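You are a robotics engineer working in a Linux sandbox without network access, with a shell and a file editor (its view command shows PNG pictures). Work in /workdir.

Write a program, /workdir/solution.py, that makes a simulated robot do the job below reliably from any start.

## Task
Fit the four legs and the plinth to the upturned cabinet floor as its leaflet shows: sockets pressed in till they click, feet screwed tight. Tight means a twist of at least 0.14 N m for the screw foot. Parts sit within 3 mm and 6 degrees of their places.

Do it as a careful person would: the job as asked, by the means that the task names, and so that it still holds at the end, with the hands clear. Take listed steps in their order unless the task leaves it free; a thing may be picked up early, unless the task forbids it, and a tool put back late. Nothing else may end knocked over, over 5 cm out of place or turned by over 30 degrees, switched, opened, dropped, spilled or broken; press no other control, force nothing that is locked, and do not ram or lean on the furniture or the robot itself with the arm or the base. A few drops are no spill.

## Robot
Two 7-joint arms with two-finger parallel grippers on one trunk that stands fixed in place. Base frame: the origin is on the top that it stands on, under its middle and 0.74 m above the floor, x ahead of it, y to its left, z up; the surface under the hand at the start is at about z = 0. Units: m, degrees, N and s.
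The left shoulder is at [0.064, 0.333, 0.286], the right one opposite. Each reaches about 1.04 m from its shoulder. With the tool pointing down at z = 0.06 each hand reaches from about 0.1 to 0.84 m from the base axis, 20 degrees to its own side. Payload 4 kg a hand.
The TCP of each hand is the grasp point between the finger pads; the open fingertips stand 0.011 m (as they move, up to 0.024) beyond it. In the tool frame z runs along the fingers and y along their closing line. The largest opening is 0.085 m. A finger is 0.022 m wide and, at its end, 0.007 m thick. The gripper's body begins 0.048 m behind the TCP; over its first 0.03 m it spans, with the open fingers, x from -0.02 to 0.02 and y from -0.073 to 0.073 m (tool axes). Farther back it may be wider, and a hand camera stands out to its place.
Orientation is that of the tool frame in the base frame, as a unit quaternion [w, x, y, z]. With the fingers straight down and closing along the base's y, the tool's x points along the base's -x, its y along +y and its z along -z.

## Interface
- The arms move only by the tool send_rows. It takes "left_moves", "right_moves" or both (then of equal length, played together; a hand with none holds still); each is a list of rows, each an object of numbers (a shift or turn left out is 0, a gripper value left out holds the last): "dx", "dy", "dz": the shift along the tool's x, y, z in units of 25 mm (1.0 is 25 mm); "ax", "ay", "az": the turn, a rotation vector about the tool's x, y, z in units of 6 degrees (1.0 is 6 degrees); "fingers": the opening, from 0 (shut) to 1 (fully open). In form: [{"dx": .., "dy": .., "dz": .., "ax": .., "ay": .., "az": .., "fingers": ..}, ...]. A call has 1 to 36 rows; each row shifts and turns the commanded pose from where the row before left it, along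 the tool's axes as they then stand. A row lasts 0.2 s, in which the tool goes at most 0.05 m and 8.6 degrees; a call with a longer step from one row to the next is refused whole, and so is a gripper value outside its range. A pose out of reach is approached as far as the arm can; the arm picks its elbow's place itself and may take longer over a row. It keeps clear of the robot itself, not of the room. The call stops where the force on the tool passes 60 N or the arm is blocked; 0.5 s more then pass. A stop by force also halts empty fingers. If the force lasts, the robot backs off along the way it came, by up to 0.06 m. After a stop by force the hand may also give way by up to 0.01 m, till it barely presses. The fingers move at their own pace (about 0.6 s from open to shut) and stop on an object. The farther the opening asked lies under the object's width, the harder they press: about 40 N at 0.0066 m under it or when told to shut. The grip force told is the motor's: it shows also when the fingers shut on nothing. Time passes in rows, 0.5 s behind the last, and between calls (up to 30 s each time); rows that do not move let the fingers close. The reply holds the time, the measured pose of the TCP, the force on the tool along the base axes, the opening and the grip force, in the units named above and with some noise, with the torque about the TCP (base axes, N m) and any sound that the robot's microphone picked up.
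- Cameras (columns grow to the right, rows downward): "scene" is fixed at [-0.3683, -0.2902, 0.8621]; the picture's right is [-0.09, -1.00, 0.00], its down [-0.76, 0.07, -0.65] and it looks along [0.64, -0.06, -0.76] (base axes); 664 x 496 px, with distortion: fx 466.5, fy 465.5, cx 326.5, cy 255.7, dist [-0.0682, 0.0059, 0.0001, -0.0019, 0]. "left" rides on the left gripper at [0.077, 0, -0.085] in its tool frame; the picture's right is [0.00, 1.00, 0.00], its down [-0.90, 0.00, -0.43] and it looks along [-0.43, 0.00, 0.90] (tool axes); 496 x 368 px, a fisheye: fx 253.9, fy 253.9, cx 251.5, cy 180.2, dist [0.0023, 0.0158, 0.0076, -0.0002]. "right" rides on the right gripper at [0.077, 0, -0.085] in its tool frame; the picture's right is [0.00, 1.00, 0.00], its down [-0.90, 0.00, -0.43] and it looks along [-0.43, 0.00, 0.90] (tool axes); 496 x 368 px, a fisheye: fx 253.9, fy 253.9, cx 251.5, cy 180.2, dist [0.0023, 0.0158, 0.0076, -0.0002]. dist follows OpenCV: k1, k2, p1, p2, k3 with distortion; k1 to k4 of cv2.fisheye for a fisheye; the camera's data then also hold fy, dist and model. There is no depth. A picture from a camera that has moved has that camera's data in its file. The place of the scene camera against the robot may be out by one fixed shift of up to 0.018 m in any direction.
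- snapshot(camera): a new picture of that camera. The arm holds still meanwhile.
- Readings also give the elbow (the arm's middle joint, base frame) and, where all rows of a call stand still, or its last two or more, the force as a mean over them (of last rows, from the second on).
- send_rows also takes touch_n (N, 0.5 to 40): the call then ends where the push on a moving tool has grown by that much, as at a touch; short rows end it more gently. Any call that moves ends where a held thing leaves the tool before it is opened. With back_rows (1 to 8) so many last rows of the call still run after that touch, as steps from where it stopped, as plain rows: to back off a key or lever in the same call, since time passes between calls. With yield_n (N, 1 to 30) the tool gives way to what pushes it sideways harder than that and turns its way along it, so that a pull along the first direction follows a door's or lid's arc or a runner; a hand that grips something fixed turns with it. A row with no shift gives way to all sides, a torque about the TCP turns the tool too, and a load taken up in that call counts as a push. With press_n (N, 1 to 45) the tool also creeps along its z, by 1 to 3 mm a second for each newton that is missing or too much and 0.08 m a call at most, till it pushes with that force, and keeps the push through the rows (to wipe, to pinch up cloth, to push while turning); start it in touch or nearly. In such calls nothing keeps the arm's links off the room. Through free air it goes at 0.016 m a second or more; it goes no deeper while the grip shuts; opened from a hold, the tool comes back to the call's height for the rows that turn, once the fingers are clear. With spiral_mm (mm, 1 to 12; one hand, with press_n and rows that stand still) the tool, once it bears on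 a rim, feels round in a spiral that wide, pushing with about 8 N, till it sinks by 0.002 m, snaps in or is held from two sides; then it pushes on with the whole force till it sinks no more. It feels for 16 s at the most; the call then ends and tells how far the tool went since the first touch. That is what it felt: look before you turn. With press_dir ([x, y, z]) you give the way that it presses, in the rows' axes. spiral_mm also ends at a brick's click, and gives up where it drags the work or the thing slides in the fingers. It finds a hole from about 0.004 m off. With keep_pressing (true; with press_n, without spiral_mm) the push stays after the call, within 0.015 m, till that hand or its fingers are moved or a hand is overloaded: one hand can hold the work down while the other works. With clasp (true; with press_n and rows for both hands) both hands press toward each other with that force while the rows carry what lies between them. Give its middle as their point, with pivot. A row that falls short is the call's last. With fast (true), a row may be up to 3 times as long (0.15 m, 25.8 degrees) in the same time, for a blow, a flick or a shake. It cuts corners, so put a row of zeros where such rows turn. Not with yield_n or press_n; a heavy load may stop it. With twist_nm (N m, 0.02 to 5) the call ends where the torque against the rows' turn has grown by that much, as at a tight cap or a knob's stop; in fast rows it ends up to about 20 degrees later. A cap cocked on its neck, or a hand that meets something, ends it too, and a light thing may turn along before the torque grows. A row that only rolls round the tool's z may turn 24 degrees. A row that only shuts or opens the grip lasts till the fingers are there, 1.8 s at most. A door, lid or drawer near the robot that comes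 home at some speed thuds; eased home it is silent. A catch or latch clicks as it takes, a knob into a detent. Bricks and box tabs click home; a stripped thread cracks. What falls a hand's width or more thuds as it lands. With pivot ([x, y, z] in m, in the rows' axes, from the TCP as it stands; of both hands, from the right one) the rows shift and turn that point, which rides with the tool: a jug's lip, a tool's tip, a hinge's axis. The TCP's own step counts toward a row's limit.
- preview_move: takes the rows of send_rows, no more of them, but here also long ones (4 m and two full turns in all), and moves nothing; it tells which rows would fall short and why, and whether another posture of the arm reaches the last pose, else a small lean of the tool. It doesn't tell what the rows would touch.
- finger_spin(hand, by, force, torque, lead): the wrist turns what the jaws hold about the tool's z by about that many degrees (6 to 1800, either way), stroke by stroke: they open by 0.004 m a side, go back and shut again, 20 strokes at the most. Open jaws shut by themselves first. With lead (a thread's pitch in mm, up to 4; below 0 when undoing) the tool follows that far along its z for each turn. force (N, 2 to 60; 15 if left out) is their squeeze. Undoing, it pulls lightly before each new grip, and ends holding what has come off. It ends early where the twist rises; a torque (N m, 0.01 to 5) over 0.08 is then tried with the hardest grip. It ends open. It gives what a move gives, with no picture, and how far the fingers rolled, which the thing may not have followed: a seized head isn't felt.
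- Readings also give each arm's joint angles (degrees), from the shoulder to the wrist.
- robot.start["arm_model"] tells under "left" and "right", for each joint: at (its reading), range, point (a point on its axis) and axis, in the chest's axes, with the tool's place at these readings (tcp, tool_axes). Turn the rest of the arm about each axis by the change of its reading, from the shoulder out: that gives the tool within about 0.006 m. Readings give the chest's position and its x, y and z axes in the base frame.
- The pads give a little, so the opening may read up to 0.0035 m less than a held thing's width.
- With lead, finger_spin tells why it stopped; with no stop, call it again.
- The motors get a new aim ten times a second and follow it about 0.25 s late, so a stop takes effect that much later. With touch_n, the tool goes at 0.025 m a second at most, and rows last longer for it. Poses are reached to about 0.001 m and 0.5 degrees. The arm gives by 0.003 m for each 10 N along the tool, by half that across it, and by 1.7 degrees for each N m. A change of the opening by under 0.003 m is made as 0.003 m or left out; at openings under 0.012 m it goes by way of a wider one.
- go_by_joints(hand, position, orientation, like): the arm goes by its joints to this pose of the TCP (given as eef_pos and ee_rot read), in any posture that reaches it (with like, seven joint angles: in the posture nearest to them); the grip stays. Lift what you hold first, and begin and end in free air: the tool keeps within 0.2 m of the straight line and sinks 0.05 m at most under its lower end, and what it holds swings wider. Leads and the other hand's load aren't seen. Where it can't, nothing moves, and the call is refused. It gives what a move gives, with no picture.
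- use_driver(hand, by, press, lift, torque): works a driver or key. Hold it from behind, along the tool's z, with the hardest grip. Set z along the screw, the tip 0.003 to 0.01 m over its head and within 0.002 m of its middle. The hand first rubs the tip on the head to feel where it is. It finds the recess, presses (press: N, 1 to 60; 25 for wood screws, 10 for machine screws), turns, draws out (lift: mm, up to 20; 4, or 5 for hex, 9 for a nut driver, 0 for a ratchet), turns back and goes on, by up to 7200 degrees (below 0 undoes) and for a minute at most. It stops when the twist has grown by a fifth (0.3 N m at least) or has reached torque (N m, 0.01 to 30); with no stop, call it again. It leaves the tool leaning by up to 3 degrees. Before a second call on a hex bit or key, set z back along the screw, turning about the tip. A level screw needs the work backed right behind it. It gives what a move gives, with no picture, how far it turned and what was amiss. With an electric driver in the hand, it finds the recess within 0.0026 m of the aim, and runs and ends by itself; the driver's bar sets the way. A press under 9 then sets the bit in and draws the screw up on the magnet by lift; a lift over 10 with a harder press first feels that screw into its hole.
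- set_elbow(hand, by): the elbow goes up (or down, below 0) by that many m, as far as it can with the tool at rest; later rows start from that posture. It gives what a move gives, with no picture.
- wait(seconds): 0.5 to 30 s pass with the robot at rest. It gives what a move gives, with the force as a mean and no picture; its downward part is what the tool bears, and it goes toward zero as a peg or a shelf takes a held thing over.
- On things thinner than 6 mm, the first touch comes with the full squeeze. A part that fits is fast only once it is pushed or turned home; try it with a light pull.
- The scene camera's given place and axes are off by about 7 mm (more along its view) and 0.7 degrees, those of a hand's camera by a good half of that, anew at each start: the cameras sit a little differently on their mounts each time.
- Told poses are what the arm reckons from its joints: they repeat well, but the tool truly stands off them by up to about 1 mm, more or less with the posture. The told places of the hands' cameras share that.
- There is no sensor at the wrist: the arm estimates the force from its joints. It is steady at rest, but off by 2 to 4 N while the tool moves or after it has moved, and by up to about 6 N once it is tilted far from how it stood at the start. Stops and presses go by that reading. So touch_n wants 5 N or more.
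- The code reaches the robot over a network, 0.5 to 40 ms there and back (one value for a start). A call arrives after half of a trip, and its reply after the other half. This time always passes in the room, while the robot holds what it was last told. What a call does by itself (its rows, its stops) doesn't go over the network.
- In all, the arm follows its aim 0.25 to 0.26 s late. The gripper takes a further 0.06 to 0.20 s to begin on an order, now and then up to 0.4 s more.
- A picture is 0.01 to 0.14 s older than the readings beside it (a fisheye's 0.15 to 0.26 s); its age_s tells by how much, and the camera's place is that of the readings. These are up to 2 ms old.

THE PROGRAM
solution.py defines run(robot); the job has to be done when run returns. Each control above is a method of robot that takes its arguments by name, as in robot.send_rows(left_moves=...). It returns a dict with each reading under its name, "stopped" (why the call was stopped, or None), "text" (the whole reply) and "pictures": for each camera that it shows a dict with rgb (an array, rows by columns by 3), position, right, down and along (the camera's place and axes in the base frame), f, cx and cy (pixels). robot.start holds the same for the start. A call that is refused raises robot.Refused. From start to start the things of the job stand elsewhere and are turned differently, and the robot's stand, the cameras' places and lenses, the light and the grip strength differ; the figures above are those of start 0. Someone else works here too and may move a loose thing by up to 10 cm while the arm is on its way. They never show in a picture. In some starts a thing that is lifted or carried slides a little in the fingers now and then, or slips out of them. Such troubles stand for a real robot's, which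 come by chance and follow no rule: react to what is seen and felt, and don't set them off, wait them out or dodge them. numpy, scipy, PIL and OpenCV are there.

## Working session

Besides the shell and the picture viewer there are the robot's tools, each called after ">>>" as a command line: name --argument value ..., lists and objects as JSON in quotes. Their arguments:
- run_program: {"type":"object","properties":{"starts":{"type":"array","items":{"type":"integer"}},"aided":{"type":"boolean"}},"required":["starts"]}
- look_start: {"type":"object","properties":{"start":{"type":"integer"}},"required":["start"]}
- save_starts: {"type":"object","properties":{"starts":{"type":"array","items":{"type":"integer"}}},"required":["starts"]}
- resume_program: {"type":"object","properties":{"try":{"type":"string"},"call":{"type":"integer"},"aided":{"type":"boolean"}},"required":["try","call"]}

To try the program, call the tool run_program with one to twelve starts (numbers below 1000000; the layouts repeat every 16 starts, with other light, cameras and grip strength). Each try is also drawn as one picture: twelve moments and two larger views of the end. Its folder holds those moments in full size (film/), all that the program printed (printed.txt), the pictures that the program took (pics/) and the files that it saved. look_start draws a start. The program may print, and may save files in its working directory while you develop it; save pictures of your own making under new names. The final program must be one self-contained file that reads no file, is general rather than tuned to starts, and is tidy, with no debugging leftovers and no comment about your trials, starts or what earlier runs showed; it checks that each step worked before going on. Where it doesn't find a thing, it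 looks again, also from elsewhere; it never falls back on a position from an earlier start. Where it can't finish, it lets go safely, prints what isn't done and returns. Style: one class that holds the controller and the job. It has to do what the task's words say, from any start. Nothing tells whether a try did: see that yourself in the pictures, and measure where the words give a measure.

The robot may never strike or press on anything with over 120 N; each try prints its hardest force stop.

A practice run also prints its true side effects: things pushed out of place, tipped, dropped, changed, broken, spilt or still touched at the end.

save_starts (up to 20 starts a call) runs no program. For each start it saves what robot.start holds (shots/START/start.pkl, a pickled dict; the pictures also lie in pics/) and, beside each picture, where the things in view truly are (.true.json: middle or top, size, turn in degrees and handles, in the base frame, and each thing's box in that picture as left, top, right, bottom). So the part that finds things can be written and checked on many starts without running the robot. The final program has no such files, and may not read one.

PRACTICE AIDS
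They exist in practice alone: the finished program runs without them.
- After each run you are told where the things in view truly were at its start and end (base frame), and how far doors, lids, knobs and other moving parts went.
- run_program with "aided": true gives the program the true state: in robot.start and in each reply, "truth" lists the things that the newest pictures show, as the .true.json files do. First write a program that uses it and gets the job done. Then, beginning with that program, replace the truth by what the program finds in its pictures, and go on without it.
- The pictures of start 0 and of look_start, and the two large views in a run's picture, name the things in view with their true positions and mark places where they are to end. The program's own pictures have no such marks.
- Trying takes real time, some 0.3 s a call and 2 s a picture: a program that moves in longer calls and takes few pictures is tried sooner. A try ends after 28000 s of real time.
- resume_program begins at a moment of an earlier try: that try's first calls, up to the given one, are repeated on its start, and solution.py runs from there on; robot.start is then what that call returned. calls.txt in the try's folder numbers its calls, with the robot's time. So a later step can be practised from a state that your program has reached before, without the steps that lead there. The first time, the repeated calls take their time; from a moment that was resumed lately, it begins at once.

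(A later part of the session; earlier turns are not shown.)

```bash
cd /workdir && cat src/10_vision.py
```

```text
# -------------------------------------------------------------------------------- pictures

VOXEL = 0.004
GOOD_FIT = 0.5


def camera_pose(picture):
    pose = shift(picture["position"])
    pose[:3, :3] = np.transpose([picture["right"], picture["down"], picture["along"]])
    return pose


def project(view, points):
    """Pixel coordinates of points; those behind the camera fall outside the picture."""
    x, y, z = np.moveaxis((points - view.pose[:3, 3]) @ view.pose[:3, :3], -1, 0)
    lens, k = view.lens, view.lens["dist"]
    off_axis = np.hypot(x, y) + 1e-9
    if lens["model"] == "fisheye":
        radius = np.minimum(np.arctan2(off_axis, z), 1.5)
        radius = radius * np.polyval([k[3], k[2], k[1], k[0], 1], radius ** 2)
    else:
        radius = np.minimum(off_axis / np.maximum(z, 1e-6), 1.5)
        radius = radius * np.polyval([k[4], k[1], k[0], 1], radius ** 2)
    return np.stack([lens["cx"] + lens["f"] * radius * x / off_axis,
                     lens["cy"] + lens["fy"] * radius * y / off_axis], -1)


def sight_lines(view, pixels):
    """Unit directions in the base frame through pixels (N, 2) of a hand camera."""
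    lens, k = view.lens, view.lens["dist"]
    flat = (pixels - [lens["cx"], lens["cy"]]) / [lens["f"], lens["fy"]]
    off_axis = norm(flat)
    for _ in range(8):
        off_axis = norm(flat) / np.polyval([k[3], k[2], k[1], k[0], 1], off_axis ** 2)
    return np.c_[unit(flat) * np.sin(off_axis)[:, None], np.cos(off_axis)] @ view.pose[:3, :3].T


def sample(image, pixels):
    """An image's values at pixel coordinates, 0 outside it."""
    flat = pixels.reshape(-1, 2).astype(np.float32)
    grid = np.resize(flat, (len(flat) // 1024 + 1, 1024, 2))
    values = cv2.remap(image, grid, None, cv2.INTER_LINEAR).reshape(-1, *image.shape[2:])
    return values[:len(flat)].reshape(pixels.shape[:-1] + image.shape[2:])


def paint(mask, view, pose, prisms, value=1):
    """Fill the outline of a body into a mask."""
    for prism in prisms:
        low, high = rims(prism)
        cuts = np.linspace(0, 1, int((prism.z1 - prism.z0) / 0.06) + 2)
        for a, b in zip(cuts, cuts[1:]):
            pixels = project(view, carry(pose, np.r_[low + (high - low) * a,
                                                     low + (high - low) * b]))
            if (norm(pixels - [view.lens["cx"], view.lens["cy"]]) < 1.35 * view.lens["f"]).any():
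                hull = cv2.convexHull(np.round(pixels * 16).astype(np.int32))
                cv2.fillConvexPoly(mask, hull, value, shift=4)
    return mask


def unhidden(view, centres, radii):
    """Where a hand camera's picture is not covered by the spheres or by the lens rim."""
    mask = np.zeros(view.rgb.shape[:2], np.uint8)
    cv2.circle(mask, (int(view.lens["cx"]), int(view.lens["cy"])), int(1.05 * view.lens["f"]), 1,
               -1)
    arc = np.linspace(0, 2 * np.pi, 12, endpoint=False)[:, None]
    for centre, radius in zip(centres, radii):
        line = centre - view.pose[:3, 3]
        if norm(line) > 1.5 * radius and angle(line, view.pose[:3, 2]) < 80:
            across = unit(np.cross(line, view.pose[:3, 0]))
            ring = across * np.cos(arc) + np.cross(unit(line), across) * np.sin(arc)
            pixels = project(view, centre + ring * (1.04 * radius + 0.0005))
            cv2.fillConvexPoly(mask, cv2.convexHull(np.round(pixels).astype(np.int32)), 0)
    return mask


def find_kit(views, cell=0.01):
    """The kit's rough pose, from its green mat with the white panel on it, and the match."""
    xs, ys = np.arange(-0.3, 1.2, cell), np.arange(-1.1, 1.1, cell)
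    ground = np.stack(np.meshgrid(xs, ys, [0.015]), -1)[:, :, 0]
    total, count = np.zeros(ground.shape[:2] + (2,)), np.zeros(ground.shape[:2])
    for view in views:
        pixels = project(view, ground)
        seen = sample(view.free, pixels) > 0
        rgb = sample(cv2.GaussianBlur(view.rgb, (0, 0), 1.5), pixels) + 10
        green = rgb @ [-1, 2, -1] / rgb.sum(-1)
        white = rgb.min(-1) / np.median(rgb.min(-1)[seen])
        total[seen] += np.c_[np.clip((green[seen] - np.median(green[seen])) / 0.06, -0.3, 1),
                             np.clip((white[seen] - 1) / 0.5, -0.3, 1)]
        count += seen
    evidence = (total / np.maximum(count, 1)[..., None]).astype(np.float32)
    window = np.stack(np.meshgrid(*[np.arange(-56, 57) * cell] * 2, [0.0]), -1)[:, :, 0]
    best = (0.0, None)
    for heading in range(0, 360, 2):
        x, y, _ = np.moveaxis(window @ turn(Z, heading)[:3, :3], -1, 0)
        panel = (abs(x) < 0.18) & (abs(y) < 0.11)
        mat = (abs(x) < 0.45) & (abs(y - 0.045) < 0.165) & ~panel
        around = (abs(x) < 0.5) & (abs(y - 0.045) < 0.215) & ~mat
        kernels = mat / mat.sum() - around / around.sum(), (panel / panel.sum() - mat / mat.sum())
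        score = sum(cv2.filter2D(evidence[..., i], -1, kernel, borderType=cv2.BORDER_CONSTANT)
                    for i, kernel in enumerate(kernels))
        row, column = np.unravel_index(score.argmax(), score.shape)
        if score.max() > best[0]:
            best = score.max(), shift([xs[column], ys[row], 0]) @ turn(Z, heading)
    return best[1], best[0]


def find_holes(view):
    """Pixel centres of the small dark spots on a white ground."""
    blue = view.rgb[..., 2]
    ground = cv2.medianBlur(blue.astype(np.uint8), 31).astype(np.float32) + 1
    shade = cv2.GaussianBlur(blue, (0, 0), 0.7) / ground
    labels, _ = ndimage.label(shade < 0.75)
    found = []
    for number, box in enumerate(ndimage.find_objects(labels), 1):
        wide = tuple(slice(s.start - 4, s.stop + 4) for s in box)
        sizes = [s.stop - s.start for s in box]
        if (not 3 <= min(sizes) <= max(sizes) <= 24 or min(s.start for s in wide) < 0
                or wide[0].stop > blue.shape[0] or wide[1].stop > blue.shape[1]):
            continue
        spot = ndimage.binary_dilation(labels[wide] == number, iterations=2)
        around = view.rgb[wide][~spot].mean(0)
        if (view.free[wide].all() and shade[wide][~spot].min() > 0.8 and shade[wide].min() < 0.62
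                and around.min() > 0.8 * around.max() and around.min() > 110):
            weight = np.clip((0.9 - shade[wide]) / 0.35, 0, 1) * spot
            row, column = ndimage.center_of_mass(weight)
            found.append((wide[1].start + column, wide[0].start + row))
    return np.reshape(found, (-1, 2))


def on_panel(view, pixels):
    lines = sight_lines(view, pixels)
    return view.pose[:3, 3] + lines * ((PANEL_TOP - view.pose[2, 3]) / lines[:, 2:])


def match_holes(view, panel, tolerance):
    """The numbers and the pixels of the panel's holes that a picture shows."""
    pixels = find_holes(view)
    if not len(pixels):
        return np.zeros(0, int), pixels
    gaps = norm(carry(panel, HOLES)[:, None] - on_panel(view, pixels))
    numbers = np.flatnonzero(gaps.min(1) < tolerance)
    return numbers, pixels[gaps.argmin(1)[numbers]]


def find_panel(view, rough):
    """The panel's pose from its holes, either way round near a rough pose; None if unsure."""
    spots = on_panel(view, find_holes(view))
    best = (6, None)
    for (a, b), (i, j) in itertools.product(itertools.permutations(spots, 2),
                                            itertools.combinations(range(8), 2)):
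        span, known = b - a, HOLES[j] - HOLES[i]
        if norm(known) < 0.2 or abs(norm(span) - norm(known)) > 0.015:
            continue
        pose = turn(Z, np.degrees(np.arctan2(span[1], span[0]) - np.arctan2(known[1], known[0])))
        pose[:3, 3] = (a + b) / 2 - pose[:3, :3] @ (HOLES[i] + HOLES[j]) / 2
        gaps = norm(carry(pose, HOLES)[:, None] - spots).min(1)
        score = (gaps < 0.009).sum() + 1 / (1 + 1000 * gaps.mean())
        if score > best[0] and norm(pose[:3, 3] - rough[:3, 3]) < 0.07:
            best = score, pose
    return best[1]


def right_way_round(views, panel):
    """The holes lie nearer to the panel's back edge than to its front, which tells the two apart."""
    ways = panel, panel @ shift(Y * (LEGS[0, 1] + LEGS[2, 1])) @ turn(Z, 180)
    strip = np.array([[x, y, PANEL_TOP] for x in np.linspace(-0.1, 0.1, 9) for y in (-0.1, -0.092)])

    def whiteness(way):
        pixels = [project(view, carry(way, strip)) for view in views]
        return np.median(np.concatenate([sample(view.rgb[..., 2], where)[sample(view.free, where) > 0]
                                         for view, where in zip(views, pixels)]))

    return max(ways, key=whiteness)


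def seen_from(view, mount):
    """The same picture with another place of the camera on the hand."""
    return SimpleNamespace(**{**vars(view), "pose": view.tool @ mount})


def calibrate(views, mount, panel):
    """The camera's place on the hand and the panel's pose that best explain the holes seen."""
    def apply(step):
        return mount @ nudge(step), panel @ nudge(np.r_[step[6:9], 0, 0, step[9]])

    def misses(step):
        new_mount, new_panel = apply(step)
        return np.concatenate(
            [(project(seen_from(view, new_mount), carry(new_panel, HOLES[numbers])) - pixels).ravel()
             for view, (numbers, pixels) in zip(views, matches)]
            + [step[:6] / [0.02, 0.02, 0.02, 0.04, 0.04, 0.04], [step[8] / 0.001]])

    step = np.zeros(10)
    for tolerance in (0.017, 0.008, 0.003):
        matches = [match_holes(seen_from(view, apply(step)[0]), apply(step)[1], tolerance)
                   for view in views]
        step = least_squares(misses, step, x_scale=0.001, loss="cauchy").x
    count = sum(len(numbers) for numbers, _ in matches)
    return (*apply(step), count, np.sqrt(np.mean(misses(step) ** 2)))
```

```bash
cd /workdir && cat src/15_parts.py
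```

```text
DEBUG = None
def colour_balance(views, kit):
    """The camera's gains for red, green and blue, from how it shows the mat."""
    spots = carry(kit, np.array([[x, y, MAT_TOP] for x in np.arange(-0.43, 0.44, 0.02)
                                 for y in (0.05, 0.08, 0.11, 0.16, 0.19) if abs(x) > 0.2]))
    colours = []
    for view in views:
        pixels = project(view, spots)
        colours.append(sample(view.rgb, pixels)[sample(view.free, pixels) > 0] + 1)
    colours = np.vstack(colours)
    return np.median(colours / colours.mean(1, keepdims=True), 0) / MAT_COLOUR


def develop(view, balance):
    """Add a picture's tones, and how much each pixel looks like a dark or a grey part."""
    red, green, blue = np.moveaxis(view.rgb / np.float32(balance), -1, 0)
    light = (red + green + blue) / 3
    orange, greenish = (cv2.GaussianBlur(tint, (0, 0), 0.9)
                        for tint in (red - blue, green - (red + blue) / 2))
    tint = np.maximum(orange / 0.31, greenish / 0.085)
    ground = (tint > 0.7 * light + 10) & (view.free > 0)
    level = np.percentile(light[ground], 60) if ground.sum() > 2000 else 150.0
    light = cv2.GaussianBlur(light, (0, 0), 0.6) / level
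    white = light + 1.5 * np.minimum(orange / level, 0)
    view.parts = np.clip(np.minimum(1.35 - 1.6 * tint / level, (1.15 - white) / 0.3),
                         0, 1).astype(np.float32)
    view.brown = np.clip(np.minimum((orange / (light * level + 10) - 0.37) / 0.12, (1.1 - light) / 0.2),
                         0, 1).astype(np.float32)
    view.tones = np.dstack([light, orange / level * 0.5, greenish / level * 1.5]).astype(np.float32)
    return view


def likeness(view, kind, pixels):
    """How much the picture looks like a part of that kind at the pixels (0 to 1)."""
    like = sample(view.parts, pixels)
    return np.maximum(like, sample(view.brown, pixels)) if kind == "plinth" else like


def crossings(origin, points, pose, prisms, shrink):
    """Where sight lines first enter the prisms, as a share of the way to the points."""
    start = (origin - pose[:3, 3]) @ pose[:3, :3]
    ways = (points - origin) @ pose[:3, :3]
    first = np.full(len(points), np.inf)
    for prism in prisms:
        normals, offsets = faces(prism)
        rates = ways @ normals.T + 1e-12
        shares = (offsets - shrink - normals @ start) / rates
        enter = np.where(rates < 0, shares, -np.inf).max(1)
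        leave = np.where(rates > 0, shares, np.inf).min(1)
        first = np.where((enter < leave) & (leave > 0), np.minimum(first, enter), first)
    return first


def in_the_way(view, kind, pose, bodies):
    """Those prisms of the bodies that may hide some of a part at the pose."""
    lines = carry(pose, filling(kind, 0.02)) - view.pose[:3, 3]
    ways = view.pose[:3, 3] + lines * np.linspace(0.3, 1.0, 12)[:, None, None]
    return [(place, (prism,)) for place, prisms in bodies
            if distance_to([(place, prisms)], ways, 0.03).min() < 0.025 for prism in prisms
            if distance_to([(place, (prism,))], ways, 0.03).min() < 0.025]


def visible_edges(view, kind, pose, bodies):
    """Edge points that a view shows: their places, directions, sides and if they are outline."""
    points, directions, first, second = edges(kind)
    eye = carry(inverse(pose), view.pose[None, :3, 3])[0]
    facing = [((eye - points) * normal).sum(1) > 0 for normal in (first, second)]
    contour = facing[0] != facing[1]
    crease = facing[0] & facing[1] & ((first * second).sum(1) < 0.85)
    opening = facing[0] & ((first * second).sum(1) > 0.9999)
    index = np.flatnonzero(contour | crease | opening)
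    hit = crossings(eye, points[index], np.eye(4), SOLIDS[kind], 0.0002)
    clear = hit > 1
    world = carry(pose, points[index])
    for place, prisms in bodies:
        clear &= crossings(view.pose[:3, 3], world, place, prisms, -0.0003) > 0.995
    outline = (contour[index] & np.isinf(hit))[clear]
    index = index[clear]
    return points[index], directions[index], (first + second)[index], outline


def seek_edges(view, kind, pose, bodies, reach):
    """Search the picture across each edge point, up to reach pixels to either side."""
    points, directions, sides, outline = visible_edges(view, kind, pose, bodies)
    pixels, ahead, beside = project(view, carry(pose, np.stack(
        [points, points + 0.0005 * directions, points + 0.0005 * sides])))
    along = ahead - pixels
    across = unit(along[:, ::-1] * [1, -1])
    across *= np.sign(((beside - pixels) * across).sum(1) + 1e-9)[:, None]
    steps = np.arange(-reach - 1.5, reach + 1.6, 0.5)
    lines = pixels[:, None] + across[:, None] * steps[:, None]
    tones = sum(sample(view.tones, lines + unit(along)[:, None] * aside) for aside in (-1, 0, 1)) / 3
    rise = tones[:, 3:] - tones[:, :-3]
    strength = norm(rise) / (0.25 + tones[..., :1].mean(1) / 3)
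    inward = rise[..., 0] + 2 * (rise[..., 1] + rise[..., 2]) < 0
    strength[outline[:, None] & inward & (kind != "plinth")] *= 0.2
    steps = steps[:-3] + 0.75
    before, here, after = strength[:, :-2], strength[:, 1:-1], strength[:, 2:]
    merit = np.sqrt(here) * np.exp(-(steps[1:-1] / reach) ** 2) * ((here >= before) & (here > after))
    rows, best = np.arange(len(points)), merit.argmax(1)
    before, here, after = before[rows, best], here[rows, best], after[rows, best]
    offset = steps[best + 1] + np.clip(0.25 * (after - before) / (2 * here - before - after + 1e-9),
                                       -0.5, 0.5)
    usable = sample(view.free, lines[:, [0, len(steps) // 2, -1]]).all(1) & (norm(along) > 0.1)
    weight = np.clip((here - 0.04) / 0.2, 0, 1) * (merit.max(1) > 0)
    weight *= np.where(outline, 1.0, 0.5) * np.minimum(norm(along) * 2, 1)
    inside, outside = likeness(view, kind, pixels + across * np.array([-2.0, 2.5])[:, None, None])
    return SimpleNamespace(**{name: values[usable] for name, values in dict(
        points=points, across=across, found=pixels + across * offset[:, None], offset=offset,
        weight=weight, outline=outline, contrast=inside - 0.5 * outside,
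        sharp=here > 0.07).items()})


def agreement(match):
    """How well each edge point meets an edge, once a small shift of the whole view is taken out."""
    weighted = match.across * match.weight[:, None]
    slip = np.linalg.solve(weighted.T @ match.across + 4 * np.eye(2), weighted.T @ match.offset)
    return match.sharp * np.exp(-(match.offset - match.across @ slip) ** 2)


def fit_shape(kind, pose, views, bodies=(), slack=(0.01,) * 3 + (10,) * 3, reaches=(6, 4, 2.5, 2)):
    """Refine a part's pose on its edges in the views, and tell how well it then fits (0 to 1).

    slack says how far the given pose may be off, along and about the part's own axes.
    """
    middle = shift(np.mean(bounds(SOLIDS[kind]), 0))
    given, stiffness = pose @ middle, 1 / np.r_[slack[:3], np.radians(slack[3:])]
    hiders = [in_the_way(view, kind, pose, bodies) for view in views]
    trials = middle @ np.stack([nudge(step) for step in np.eye(7, 6) * 1e-4]) @ inverse(middle)
    for reach in (*reaches, None):
        matches = [seek_edges(view, kind, pose, near, reach or 2)
                   for view, near in zip(views, hiders)]
        for _ in range(3 if reach else 0):
            drift = inverse(given) @ pose @ middle
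            rates = [np.diag(stiffness)]
            misses = [np.r_[drift[:3, 3], Rotation.from_matrix(drift[:3, :3]).as_rotvec()] * stiffness]
            for view, match in zip(views, matches):
                gaps = ((project(view, carry(pose @ trials, match.points)) - match.found)
                        * match.across).sum(-1)
                trust = np.sqrt(match.weight) / (1 + (gaps[6] / (0.4 * reach)) ** 2)
                rates.append((gaps[:6] - gaps[6]).T / 1e-4 * trust[:, None])
                misses.append(gaps[6] * trust)
            step = np.linalg.lstsq(np.vstack(rates), -np.concatenate(misses), rcond=None)[0]
            pose = pose @ middle @ nudge(step) @ inverse(middle)
    if sum(match.outline.sum() for match in matches) < 12:
        return pose, 0.0
    agreed = np.concatenate([agreement(match) for match in matches])
    outline, contrast = (np.concatenate([getattr(match, name) for match in matches])
                         for name in ("outline", "contrast"))
    return pose, (np.average(agreed, weights=np.where(outline, 1, 0.4))
                  * np.clip(contrast, 0, 1)[outline].mean() ** 0.3)


def carve(views, points, known, layer="parts"):
    """Which points look like a part from every side, leaving aside the known bodies."""
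    yes, no = np.zeros((2, len(points)))
    for view in views:
        hidden = np.zeros_like(view.free)
        for pose, prisms in known:
            paint(hidden, view, pose, prisms)
        hidden = cv2.dilate(hidden, np.ones((3, 3), np.uint8))
        verdict = np.where(getattr(view, layer) > 0.5, 1 - hidden, 2).astype(np.uint8) * view.free
        index = np.flatnonzero((no < 3) & (norm(points - view.pose[:3, 3]) < 0.5))
        column, row = np.round(project(view, points[index])).astype(int).T
        inside = (column >= 0) & (column < verdict.shape[1]) & (row >= 0) & (row < verdict.shape[0])
        votes = verdict[row[inside], column[inside]]
        yes[index[inside]] += votes == 1
        no[index[inside]] += votes == 2
    return (yes >= 2) & (no < 3) & (no <= 0.25 * yes)


@lru_cache(None)
def attitudes(kind):
    """Orientations about its middle that cover all the ways in which a part can lie."""
    poses = [turn(Z, heading) @ turn(Y, tilt) for tilt in range(0, 181, 15) for heading in
             np.linspace(0, 360, int(20 * np.sin(np.radians(tilt))) + 1, endpoint=False)]
    spins = np.arange(0, 180, 22.5) if kind == "socket" else [0]
    return combine(poses, turn(Z, spins), shift(-np.mean(bounds(SOLIDS[kind]), 0)))


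def guesses(kind, solid, origin, count):
    """Poses in which a part fills much of a voxel solid, the best and distinct ones first."""
    depth = ndimage.distance_transform_edt(solid) - ndimage.distance_transform_edt(~solid)
    field = ndimage.gaussian_filter(np.clip(depth, -3, 1), 0.8)
    slopes = np.stack(np.gradient(ndimage.gaussian_filter(np.clip(depth, -6, 2), 1.0)), -1)
    cells = np.argwhere(solid)
    thickness = ndimage.gaussian_filter(solid.astype(float), 3)
    seed = np.unravel_index(thickness.argmax(), solid.shape)
    places = np.tile(cells[norm(cells - seed) < 9].mean(0), (len(attitudes(kind)), 1))
    clouds = carry(attitudes(kind), filling(kind, 0.008)) / VOXEL
    for _ in range(8):
        index = tuple(np.moveaxis(np.clip(np.round(clouds + places[:, None]).astype(int), 0,
                                          np.array(solid.shape) - 1), -1, 0))
        places += 3 * slopes[index].mean(1)
    poses = shift(origin + places * VOXEL) @ attitudes(kind)
    merit, upright = field[index].mean(1), poses[:, 2, 2] > 0.999
    poses[upright & (poses[:, 2, 3] < 0.025), 2, 3] = MAT_TOP / 2
    chosen = []
    for first in np.arange(count) == 0:
        chosen.append(poses[(merit + 9 * first * upright).argmax()])
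        alike = angle(poses[:, :3, 2], chosen[-1][:3, 2]) < 28
        if kind == "socket":
            alike &= abs(poses[:, :3, 0] @ chosen[-1][:3, 0]) > 0.85
        merit[alike] = -np.inf
    return chosen


def best_views(views, point, count):
    """Near and clear views of a point, from different sides."""
    lines = np.array([view.pose[:3, 3] - point for view in views])
    patch = point + np.r_[np.eye(3), -np.eye(3)] * 0.025
    merit = np.array([sample(view.free, project(view, patch)).mean() ** 2 for view in views])
    merit = merit / norm(lines) ** 2 * (norm(lines) < 0.5)
    chosen = []
    while len(chosen) < count and merit.max() > 0:
        chosen.append(merit.argmax())
        merit *= np.clip(angle(lines, lines[chosen[-1]]) / 30, 0.3, 1)
        merit[chosen[-1]] = 0
    return [views[i] for i in chosen]


def fit_turned(kind, pose, views, bodies, **options):
    """Like fit_shape, but also trying the turns about its axis that are easily mixed up."""
    fits = [fit_shape(kind, pose, views, bodies, **options)]
    for spin in {"socket": (90,), "tube": (22.5, 45, 67.5)}.get(kind, ()):
        fits.append(fit_shape(kind, fits[0][0] @ turn(Z, spin), views, bodies,
                              **{**options, "reaches": (4, 2.5, 2)}))
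    return max(fits, key=lambda fit: fit[1])


def find_parts(views, frame, low, high, known, fixtures, kinds):
    """New parts (kind, pose, fit) in a box of the frame, and boxes round what else stands there."""
    grid = np.stack(np.meshgrid(*map(np.arange, low, high, [VOXEL] * 3), indexing="ij"), -1)
    points = carry(frame, grid.reshape(-1, 3))
    alive = np.flatnonzero(carve(views, points, known))
    alive = alive[distance_to(fixtures + known, points[alive]) > 0]
    found, clutter = [], []
    while True:
        solid = np.zeros(grid.shape[:3], bool)
        solid.flat[alive] = True
        labels, _ = ndimage.label(ndimage.binary_opening(solid, np.ones((3, 3, 2))))
        sizes = np.bincount(labels.ravel())[1:] * VOXEL ** 3
        if sizes.max(initial=0) < 1.2e-5:
            return found, clutter
        cells = np.argwhere(labels == sizes.argmax() + 1)
        first, last = np.maximum(cells.min(0) - 8, 0), cells.max(0) + 9
        piece = ndimage.binary_dilation((labels == sizes.argmax() + 1)[tuple(map(slice, first, last))],
                                        iterations=4, mask=solid[tuple(map(slice, first, last))])
        bodies = known + [(pose, SOLIDS[kind]) for kind, pose, _ in found]
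        fits = []
        for kind in kinds:
            for guess in guesses(kind, np.pad(piece, 4), grid[tuple(first)] - 4 * VOXEL, 4):
                near = best_views(views, carry(frame @ guess, Z[None] * 0.025)[0], 4)
                if near:
                    fits.append((kind, near,
                                 *fit_shape(kind, frame @ guess, near, fixtures + bodies)))
        fits = [(kind, *fit_turned(kind, pose, near, fixtures + bodies))
                for kind, near, pose, _ in sorted(fits, key=lambda fit: -fit[3])[:3]]
        kind, pose, quality = max(fits, key=lambda fit: fit[2], default=(None, None, 0))
        before = len(alive)
        if DEBUG: DEBUG(fits, cells)
        if quality > GOOD_FIT:
            body = (pose, SOLIDS[kind])
            alive = alive[distance_to([body], points[alive]) > 0.006]
        if len(alive) < before - 100:
            found.append((kind, pose, quality))
            alive = alive[carve(views, points[alive], bodies + [body])]
        else:
            alive = np.setdiff1d(alive, np.ravel_multi_index(cells.T, solid.shape))
            near, far = grid[tuple(cells.min(0))] * 1000, grid[tuple(cells.max(0))] * 1000
            size, middle = far - near + 6, (near + far) / 2
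            clutter.append((frame, (block(*size[:2], 0, far[2] + 4, x=middle[0], y=middle[1]),)))


def find_plinth(views, frame, low, high, known):
    """The plinth's pose from its brown board, and the fit; the pose is None if it isn't seen."""
    grid = np.stack(np.meshgrid(*map(np.arange, low, high, [0.006] * 3), indexing="ij"), -1)
    points = carry(frame, grid.reshape(-1, 3))
    labels, _ = ndimage.label(carve(views, points, known, "brown").reshape(grid.shape[:3]))
    fits = [(None, 0.0)]
    for number in np.argsort(np.bincount(labels.ravel())[1:])[::-1][:2] + 1:
        cloud = points[labels.ravel() == number]
        if len(cloud) < 200:
            continue
        along = unit(np.linalg.svd(cloud - cloud.mean(0), full_matrices=False)[2][0] * [1, 1, 0])
        line = turn(Z, np.degrees(np.arctan2(along[1], along[0])))
        middle = line[:3, :3] @ np.mean(np.percentile(cloud @ line[:3, :3], [2, 98], axis=0), 0)
        rolls, rise = ((0, 180), 0.0375) if np.percentile(cloud[:, 2], 90) > 0.055 else ((90,), 0.007)
        near = best_views(views, middle, 5)
        for guess in combine(shift([*middle[:2], MAT_TOP + rise]) @ line, turn(Z, [0, 180]),
                             turn(X, rolls), shift(-0.0375 * Z)):
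            fits.append(fit_shape("plinth", guess, near, known, reaches=(14, 9, 6, 4, 2.5, 2)))
    return max(fits, key=lambda fit: fit[1])
```

```bash
cd /workdir && cat src/20_robot.py src/90_tail.py build.py dev.py ds.py t3.py all3.sh solution.py
```

```text
# ------------------------------------------------------------------------------- the robot

FULLY_OPEN = 0.085
JOINT_SPEED = 20.0


class Setback(Exception):
    """A step did not work; it may be tried again."""


class LegFitter:
    """The controller and the job."""

    def __init__(self, robot):
        self.robot = robot
        self.readings = dict(robot.start)
        self.hand = "right"
        self.arms, self.mounts = {}, {}
        for hand in ("left", "right"):
            model = robot.start["arm_model"][hand]
            tool = shift(model["tcp"])
            tool[:3, :3] = Rotation.from_matrix(np.transpose(model["tool_axes"])).as_matrix()
            low, high = np.transpose(model["range"])
            self.arms[hand] = SimpleNamespace(
                at=np.array(model["at"]), points=np.array(model["point"]), tool=tool,
                axes=unit(np.array(model["axis"])), chest=robot.start["chest position"],
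                low=low + [6, 6, 6, 12, 8, 5, 8], high=high - [6, 6, 6, 1.5, 8, 5, 8])
            self.mounts[hand] = inverse(self.tool(hand)) @ camera_pose(robot.start["pictures"][hand])
        self.kit = self.panel = self.balance = self.held = None
        self.things = []
        self.clutter = []
        self.random = np.random.default_rng(0)

    # ---- readings and commands

    @property
    def arm(self):
        return self.arms[self.hand]

    def tool(self, hand=None):
        w, x, y, z = self.readings[f"{hand or self.hand}_ee_rot"]
        pose = shift(self.readings[f"{hand or self.hand}_eef_pos"])
        pose[:3, :3] = Rotation.from_quat([x, y, z, w]).as_matrix()
        return pose

    def joints(self, hand=None):
        return np.array(self.readings[f"{hand or self.hand}_joint angles"])

    def opening(self, hand=None):
        return min(self.readings[f"{hand or self.hand}_width"], FULLY_OPEN)

    def command(self, name, **arguments):
        try:
            reply = getattr(self.robot, name)(**arguments)
        except self.robot.Refused as refusal:
            raise Setback(f"{name} was refused: {refusal}") from refusal
        self.readings.update(reply)
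        return reply

    def send(self, rows, **options):
        return self.command("send_rows", **{f"{self.hand}_moves": rows}, **options)

    def set_fingers(self, opening):
        return self.send([{"fingers": float(opening / FULLY_OPEN)}])

    def rows_to(self, goal, step=0.03, turn_step=5.0):
        """Rows that take the tool straight to a pose."""
        change = inverse(self.tool()) @ goal
        twist = Rotation.from_matrix(change[:3, :3]).as_rotvec(degrees=True)
        count = min(int(max(norm(change[:3, 3]) / step, norm(twist) / turn_step)) + 1, 33)
        moves = [np.r_[change[:3, 3] @ turn(twist, i / count)[:3, :3] / 0.025, twist / 6] / count
                 for i in range(count)]
        return [dict(zip(("dx", "dy", "dz", "ax", "ay", "az"), move.tolist())) for move in moves]

    def move(self, goal, step=0.03):
        """Go straight to a pose through free air."""
        reply = self.send(self.rows_to(goal, step))
        if reply["stopped"]:
            raise Setback(f"a move was stopped: {reply['stopped']}")

    def make_view(self, picture, hand=None):
        view = SimpleNamespace(rgb=picture["rgb"].astype(np.float32), lens=picture, hand=hand,
                               pose=camera_pose(picture))
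        view.free = np.ones(view.rgb.shape[:2], np.uint8)
        if hand:
            view.tool = self.tool(hand)
            view.pose = view.tool @ self.mounts[hand]
            _, centres, radii = arm_spheres(self.arms[hand], self.joints(hand)[None],
                                            self.opening(hand))
            ahead = (centres[0] - view.tool[:3, 3]) @ view.tool[:3, 2] > -0.09
            view.free = paint(unhidden(view, centres[0, ahead], radii[ahead]), view, np.eye(4),
                              TRUNK, 0)
        return view

    def picture(self):
        """A picture of the working hand's camera, taken once the arm has come to rest."""
        self.command("wait", seconds=0.5)
        reply = self.command("snapshot", camera=self.hand)
        return self.make_view(reply["pictures"][self.hand], self.hand)

    # ---- planning moves

    def obstacles(self, without=()):
        bodies = [(np.eye(4), TABLE), (np.eye(4), TRUNK)] + self.clutter
        if self.kit is not None:
            bodies += [(self.kit, KIT),
                       (self.kit @ shift(LEAFLET_FOOT) @ turn(X, LEAFLET_LEAN), LEAFLET)]
        bodies += [(thing.pose, SOLIDS[thing.kind]) for thing in self.things
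                   if thing is not self.held and not any(thing is other for other in without)]
        idle = "left" if self.hand == "right" else "right"
        _, centres, radii = arm_spheres(self.arms[idle], self.joints(idle)[None], FULLY_OPEN)
        large = radii > 0.02
        return bodies + [(np.eye(4), [Prism(x, y, r, r, z - r, z + r, r, 1.0)
                                      for (x, y, z), r in zip(centres[0, large], radii[large])])]

    def clearance(self, joints, bodies, opening=None):
        """The least gap between the bodies and the arm with what it holds, for each posture."""
        tools, centres, radii = arm_spheres(self.arm, joints, opening or self.opening())
        gaps = (distance_to(bodies, centres, 0.11) - radii).min(1)
        if self.held:
            load = carry(tools @ self.held.grip, filling(self.held.kind, 0.012))
            gaps = np.minimum(gaps, distance_to(bodies, load, 0.035).min(1))
        return np.minimum(gaps, 0.035)

    def effort(self, joints, since=None):
        """Roughly the seconds needed to reach the postures, plus a toll for awkward ones."""
        change = abs(joints - (self.joints() if since is None else since))
        return (change.max(-1) + 0.1 * change.sum(-1)) / JOINT_SPEED + self.awkwardness(joints)

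    @staticmethod
    def awkwardness(joints):
        size = abs(joints)
        return (size[..., 2] / 40 + np.maximum(size[..., 4] - 60, 0) / 15
                + np.maximum(15 - size[..., 5], 0) / 5 + np.maximum(30 - size[..., 3], 0) / 8)

    def reachable(self, goals, costs, margin=0.015, opening=None):
        """Yield (index, posture) for goals that the arm can take in free air, cheapest first."""
        rough, index = arm_postures(self.arm, goals)
        order = np.argsort(np.broadcast_to(costs, len(goals))[index] + self.effort(rough))
        bodies = self.obstacles()
        for batch in np.array_split(order, len(order) // 60 + 1):
            if len(batch):
                joints, valid = arm_settle(self.arm, rough[batch], goals[index[batch]])
                valid &= self.clearance(joints, bodies, opening) > margin
                yield from zip(index[batch][valid], joints[valid])

    def hop_is_clear(self, start, end, bodies):
        """Whether a straight move of the joints keeps clear and near the tool's straight way."""
        path = np.linspace(start, end, int(abs(end - start).max() / 1.5) + 4)
        places = arm_chain(self.arm, path)[0][:, :3, 3]
        if (norm(places - np.linspace(places[0], places[-1], len(path))).max() > 0.17
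                or places[:, 2].min() < places[[0, -1], 2].min() - 0.04):
            return False
        gaps = self.clearance(path, bodies)
        from_start, from_end = abs(path - start).max(1), abs(path - end).max(1)
        wanted = np.minimum(gaps[0] + 0.0004 * from_start, gaps[-1] + 0.0004 * from_end) - 0.002
        return (gaps >= np.minimum(wanted, 0.018)).all()

    def raised(self, joints, rise):
        """A posture like the given one, with the tool higher and drawn in if need be."""
        tool = arm_chain(self.arm, joints[None])[0][0]
        inward = unit((self.arm.points[0] - tool[:3, 3]) * [1, 1, 0])
        goals = shift(rise * (Z + np.outer([0, 0.5, 1, -0.5], inward))) @ tool
        postures, valid = arm_settle(self.arm, np.tile(joints, (4, 1)), goals, steps=8)
        return postures[valid][0] if valid.any() else joints

    def route(self, goal):
        """Postures that lead clear of everything to the goal, or None."""
        start, bodies = self.joints(), self.obstacles()
        middle = (start + goal) / 2

        def detours():
            yield []
            for rise in (0.0, 0.06, 0.12, 0.2):
                yield [self.raised(middle, rise)]
            for rise in (0.04, 0.09, 0.15):
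                first, last = self.raised(start, rise), self.raised(goal, rise)
                yield from ([first], [last], [first, last])
                yield [first, self.raised((first + last) / 2, rise / 2), last]
            for _ in range(40):
                first, last = (self.raised(end, self.random.uniform(0.02, 0.12))
                               for end in (start, goal))
                between = self.raised((first + last) / 2, self.random.uniform(0, 0.15))
                between = between + self.random.normal(0, [15, 12, 20, 15, 15, 20, 30])
                yield [first, np.clip(between, self.arm.low, self.arm.high), last]

        for stops in detours():
            way = [start, *stops, goal]
            if all(self.hop_is_clear(a, b, bodies) for a, b in zip(way, way[1:])):
                return way[1:]
        return None

    def follow(self, route):
        for posture in route:
            if abs(posture - self.joints()).max() < 0.8:
                continue
            goal = arm_chain(self.arm, posture[None])[0][0]
            x, y, z, w = Rotation.from_matrix(goal[:3, :3]).as_quat().tolist()
            reply = self.command("go_by_joints", hand=self.hand, position=goal[:3, 3].tolist(),
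                                 orientation=[w, x, y, z], like=posture.tolist())
            if reply["stopped"]:
                raise Setback(f"a move was stopped: {reply['stopped']}")

    def go_to_one(self, options, tries=8):
        """Go to the first (label, posture) that can be reached and return its label."""
        for label, posture in itertools.islice(options, tries):
            route = self.route(posture)
            if route is not None:
                try:
                    self.follow(route)
                    return label
                except Setback as setback:
                    print(f"Taking another way, as {setback}")
        raise Setback("there is no clear way for the arm")

    def park(self):
        """Fold the working arm away to its own side."""
        side = 1 if self.hand == "left" else -1
        places = [self.arm.points[0] * [1, 1, 0] + turn(Z, side * heading)[:3, 0] * 0.3 + Z * 0.32
                  for heading in (30, 50, 10)]
        goals = combine(shift(places), turn(Z, np.arange(0, 360, 15)), POINTING_DOWN)
        self.go_to_one(self.reachable(goals, np.repeat([0, 3, 3], 24)))

    def look_at(self, target, distance, unlike=(), like=None, without=()):
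        """Take a picture of a point, from other sides than the given views or turned like a pose."""
        leans = np.r_[[np.eye(4)], turn(turn(Z, np.arange(0, 360, 45))[:, :3, 0], [[20], [40]])
                      .reshape(-1, 4, 4)]
        tools = combine(leans, turn(Z, np.arange(0, 360, 20)), POINTING_DOWN)
        aims = carry(self.mounts[self.hand], distance * unit(np.array(
            [[0, -0.15, 1], [-0.35, -0.2, 1], [0.35, -0.2, 1], [0, -0.4, 1]])))
        goals = shift(target) @ combine(tools, shift(-aims))
        lines = (goals @ self.mounts[self.hand])[:, :3, 3] - target
        costs = np.tile([0, 0.7, 0.7, 0.7], len(tools)) + angle(goals[:, :3, 2], -Z) / 25
        costs += np.maximum(angle(lines, Z) - 35, 0) / 3
        for view in unlike:
            costs += np.maximum(42 - angle(lines, view.pose[:3, 3] - target), 0) / 2.5
        if like is not None:
            costs += turn_between(goals, like) / 2
        sight = target + lines[:, None] * np.linspace(0.2, 0.9, 10)[:, None]
        costs += np.maximum(0.025 - distance_to(self.obstacles(without)[1:], sight).min(1), 0) * 250
        self.go_to_one(self.reachable(goals, costs, margin=0.02))
        return self.picture()

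    # ---- finding the work

    def locate_kit(self):
        views = [self.make_view(picture, name if name in self.arms else None)
                 for name, picture in self.robot.start["pictures"].items()]
        for self.hand in self.arms:
            self.move(shift(Z * max(0.33 - self.tool()[2, 3], 0)) @ self.tool())
        for _ in range(4):
            self.kit, match = find_kit(views)
            if match > 0.5:
                return
            self.move(shift(0.04 * Z) @ self.tool() @ turn(Z, 40))
            views.append(self.picture())
        raise Setback("the kit is not in sight")

    def calibrate_camera(self):
        """Find the panel by its holes, and from them where the camera sits on the hand."""
        middle, views = self.kit[:3, 3] + PANEL_TOP * Z, []
        outward = middle - self.arm.points[0]
        facing = turn(Z, np.degrees(np.arctan2(outward[1], outward[0])))
        for heading, lean, distance in ((45, 0, 0.3), (90, 20, 0.27), (135, 0, 0.24),
                                        (180, -20, 0.27), (225, 0, 0.24), (270, 20, 0.27),
                                        (315, 0, 0.3), (225, -20, 0.33), (135, 20, 0.33)):
            like = facing @ turn(Z, heading) @ POINTING_DOWN @ turn(Y, lean)
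            views.append(self.look_at(middle, distance, like=like))
            if self.panel is None:
                self.panel = find_panel(views[-1], self.kit)
            if self.panel is not None and len(views) >= 6:
                mount, panel, count, miss = calibrate(views, self.mounts[self.hand], self.panel)
                if count >= 28 and miss < 0.7:
                    views = [seen_from(view, mount) for view in views]
                    self.mounts[self.hand], self.panel = mount, right_way_round(views, panel)
                    agrees = self.panel[:3, 0] @ self.kit[:3, 0] > 0
                    self.kit = self.panel @ turn(Z, 0 if agrees else 180)
                    self.balance = colour_balance(views, self.kit)
                    return [develop(view, self.balance) for view in views]
        raise Setback("the panel's holes are not in sight")


def run(robot):
    LegFitter(robot).run()
import glob
open('/workdir/fitter.py','w').write(''.join(open(f).read() for f in sorted(glob.glob('/workdir/src/*.py'))))
"""Dev harness: logs calls and views. Not part of the final program."""
import pickle, time, sys, os, traceback
import numpy as np
import fitter
from fitter import *

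class Proxy:
    def __init__(s, robot):
        s.r=robot; s.start=robot.start; s.Refused=robot.Refused; s.n=0; s.truth=robot.start.get('truth')
        s.log=open('log.pkl','wb'); pickle.dump(('start',{},robot.start),s.log); s.log.flush()
        s.clock=0
    def __getattr__(s,name):
        f=getattr(s.r,name)
        def call(**k):
            s.n+=1
            try: r=f(**k)
            except s.Refused as e:
                pickle.dump((name,k,str(e)),s.log); s.log.flush(); raise
            if 'truth' in r: s.truth=r['truth']
            s.clock=r.get('clock',s.clock)
            pickle.dump((name,k,r),s.log); s.log.flush()
            return r
        return call

class Replay:
    class Refused(Exception): pass
        s.calls=load(path); s.start=s.calls[0][2]; s.n=0; s.truth=s.start.get('truth'); s.clock=0
    def __getattr__(s,name):
        def call(**k):
            s.n+=1
            if s.n>=len(s.calls): raise SystemExit('log ends')
            nm,kk,r=s.calls[s.n]
            if nm!=name: raise SystemExit(f'replay differs at {s.n}: {name} vs {nm}')
            if isinstance(r,str): raise s.Refused(r)
            if 'truth' in r: s.truth=r['truth']
            s.clock=r.get('clock',s.clock)
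            return r
        return call

def load(path):
    out=[]
    with open(path if path.endswith('.pkl') else path+'/log.pkl','rb') as f:
        while True:
            try: out.append(pickle.load(f))
            except (EOFError,pickle.UnpicklingError): return out

def survey_run(robot):
    t0=time.time()
    p=Proxy(robot); f=LegFitter(p)
    def say(*a): print(f'[{p.clock:.0f}s wall {time.time()-t0:.0f} cpu {time.process_time():.0f} #{p.n}]',*a,flush=True)
    f.clutter=[(np.eye(4),(block(3000,3000,0,110),))]
    f.locate_kit()
    f.hand='left'; f.park(); f.hand='right'
    f.calibrate_camera(); say('calibrated',f.panel[:3,3].round(4),f.mounts['right'][:3,3].round(4))
    views=[]
    for u,v in ((0.18,-0.15),(0.42,-0.1),(-0.15,-0.2),(-0.36,0.05),(-0.4,-0.17)):
        own=[]
        for _ in range(3):
            try: own.append(f.look_at(carry(f.kit,np.array([[u,v,0.03]]))[0],0.3,unlike=own))
            except Setback as e: say(e)
        views+=own
    pickle.dump(dict(kit=f.kit,panel=f.panel,mounts=f.mounts),open('state.pkl','wb'))
import pickle,glob,numpy as np,cv2
import dev,fitter
from fitter import *
class R:
    Refused=Exception
def dataset(run,state=None):
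    calls=dev.load(run); r=R(); r.start=calls[0][2]
    f=LegFitter(r); st=state or pickle.load(open(run+'/state.pkl','rb'))
    f.mounts=st['mounts']; f.kit=st['kit']; f.panel=st['panel']; views=[]; T={}
    for n,(name,k,rep) in enumerate(calls):
        if isinstance(rep,str): continue
        f.readings.update(rep)
        for t in rep.get('truth',[]): T[(t['name'],tuple(t.get('centre',[0])))]=t
        if name=='snapshot':
            f.hand=k['camera']; v=f.make_view(rep['pictures'][k['camera']],k['camera']); v.call=n; v.truth=rep.get('truth'); views.append(v)
    return f,views,list(T.values())
KN={'leg socket':'socket','leg tube':'tube','screw foot':'foot','plinth board':'plinth'}
def runs(): return sorted(glob.glob('/workdir/runs/00[89]_start*')+glob.glob('/workdir/runs/010_start*'),key=lambda s:int(s.split('start')[1]))
H={'socket':.038,'tube':.085,'foot':.047,'plinth':.075}
def true_pose(t):
    k=KN[t['name']]
    return k,shift(np.array(t['centre'])-Z*H[k]/2)@turn(Z,t['yaw'])
def draw(view,things,g=0.7):
    S=3
    im=cv2.resize((255*(np.clip(view.rgb,0,255)/255)**g*(0.6+0.4*view.free[...,None])).astype(np.uint8),None,fx=S,fy=S,interpolation=cv2.INTER_CUBIC)
    for k,P,*_ in things:
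        pts,d,s,o=visible_edges(view,k,P,[])
        if not len(pts): continue
        for p,oo in zip(project(view,carry(P,pts)),o):
            cv2.circle(im,tuple(int(x) for x in np.round((p+.5)*S-.5)),1,(255,0,0) if oo else (255,255,0),-1)
    return im
def crop(view,k,P,r=0.06,size=240,things=None):
    im=draw(view,things or [(k,P)]); c=carry(P,np.mean(bounds(SOLIDS[k]),0)[None])[0]
    px=(project(view,c[None])[0]*3).astype(int); R=int(r/norm(c-view.pose[:3,3])*254*3)
    im=cv2.copyMakeBorder(im,2000,2000,2000,2000,0)[px[1]+2000-R:px[1]+2000+R,px[0]+2000-R:px[0]+2000+R]
    return cv2.resize(im,(size,size),interpolation=cv2.INTER_AREA)
def compare(k,P,T):
    c=carry(P,np.mean(bounds(SOLIDS[k]),0)[None])[0]
    t=min([t for t in T if t['name'] in KN],key=lambda t:norm(c-t['centre']))
    per={'socket':180,'tube':90,'foot':1,'plinth':360}[k]
    yaw=np.degrees(np.arctan2(P[1,0],P[0,0])); dy=(yaw-t['yaw']+per/2)%per-per/2
    return KN[t['name']],(c-t['centre'])*1000,angle(P[:3,2],Z),t['tilt'],dy,t
def old_views(run,names,f=None):
    if f is None:
        r=R(); r.start=pickle.load(open('/workdir/shots/0/start.pkl','rb')); f=LegFitter(r)
    V=[]
    for n in names:
        d=pickle.load(open(f'/workdir/runs/{run}/snap_{n}.pkl','rb')); f.readings.update(d); h=list(d['pictures'])[0]
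        v=f.make_view(d['pictures'][h],h); v.truth=d.get('truth'); v.width=f.opening(h); V.append(v)
    return f,V
def old_setup():
    f,V=old_views('006_start0',[f'cr{i}' for i in range(7)])
    m,P,c,e=calibrate(V,f.mounts['right'],shift([.4174,-.347,0])@turn(Z,-45)); f.mounts['right']=m; f.kit=f.panel=P
    _,W=old_views('006_start0',[f'cl{i}' for i in range(6)],f); f.mounts['left']=calibrate(W,f.mounts['left'],P)[0]
    f.bal=colour_balance([seen_from(v,m) for v in V],P)
    return f
from ds import *
import sys,time
from cam0 import mont
for run in runs():
    if sys.argv[1:] and run.split('start')[1] not in sys.argv[1:]: continue
    f,V,T=dataset(run)
    if run.endswith('t2'): f.kit=f.panel=f.kit@shift([0,-.025,0])
    b=colour_balance(V,f.kit)
    for v in V: develop(v,b)
    t0=time.time()
    fix=[(f.kit,KIT),(np.eye(4),TRUNK),(f.kit@shift(LEAFLET_FOOT)@turn(X,LEAFLET_LEAN),LEAFLET)]
    PP,q=find_plinth(V,f.kit,(-.66,-.4,.012),(.66,.24,.1),[]); K=inverse(f.kit)@PP
    print('plinth q %.2f'%q,K[:3,3].round(4),K[:3,0].round(3),K[:3,2].round(3),round(time.time()-t0,1))
    known=[(PP,SOLIDS['plinth'])]
    wrong=[]
    def dbg(fits,cells):
        for k,P,q in fits:
            tk,e,ti,tt,dy,t=compare(k,P,T)
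            if tk!=k or norm(e)>5 or abs(ti-tt)>8 or (k=='socket' and tt<5 and abs(dy)>10): wrong.append(round(float(q),2))
    fitter.DEBUG=dbg
    found,cl=find_parts(V,f.kit,(-.66,-.4,.002),(.66,.24,.115),known,fix,('socket','tube','foot'))
    pickle.dump((f.kit,[('plinth',PP,q)]+found),open('v/world%s.pkl'%run.split('start')[1],'wb'))
    print(run[-8:],len(found),'found',len(cl),'clutter',round(time.time()-t0,1),'s')
    for k,P,q in found:
        tk,e,ti,tt,dy,t=compare(k,P,T)
        bad=tk!=k or norm(e)>2.5 or abs(ti-tt)>2.5 or (tt<5 and abs(dy)>3 and k!='tube')
        if bad or len(sys.argv)==2: print('  ',k.ljust(6),tk.ljust(6),'q %.2f'%q,e.round(1),'tilt %.1f %d'%(ti,tt),'yaw %.1f'%dy,t['centre'],'<<<' if bad else '')
    print('   q',np.sort([q for _,_,q in found]).round(2))
    print('   wrong',sorted(wrong)[-6:])
    for c in cl if len(found)!=12 else []: print('   clutter',np.round(c[1][0][:6],3))
    if len(sys.argv)==2:
        mont('v/a.png',[crop(v,k,P) for k,P,q in found for v in best_views(V,P[:3,3]+.02*Z,2)],6,1)
(OMP_NUM_THREADS=1 python3 t3.py 0 1 2 3 4 9 10 11 > v/o1 2>&1 & OMP_NUM_THREADS=1 python3 t3.py 5 6 7 8 12 13 14 15 >v/o2 2>&1; wait; cat v/o1 v/o2)
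import sys
sys.path.insert(0,'/workdir')
import dev
def run(robot): dev.survey_run(robot)
```

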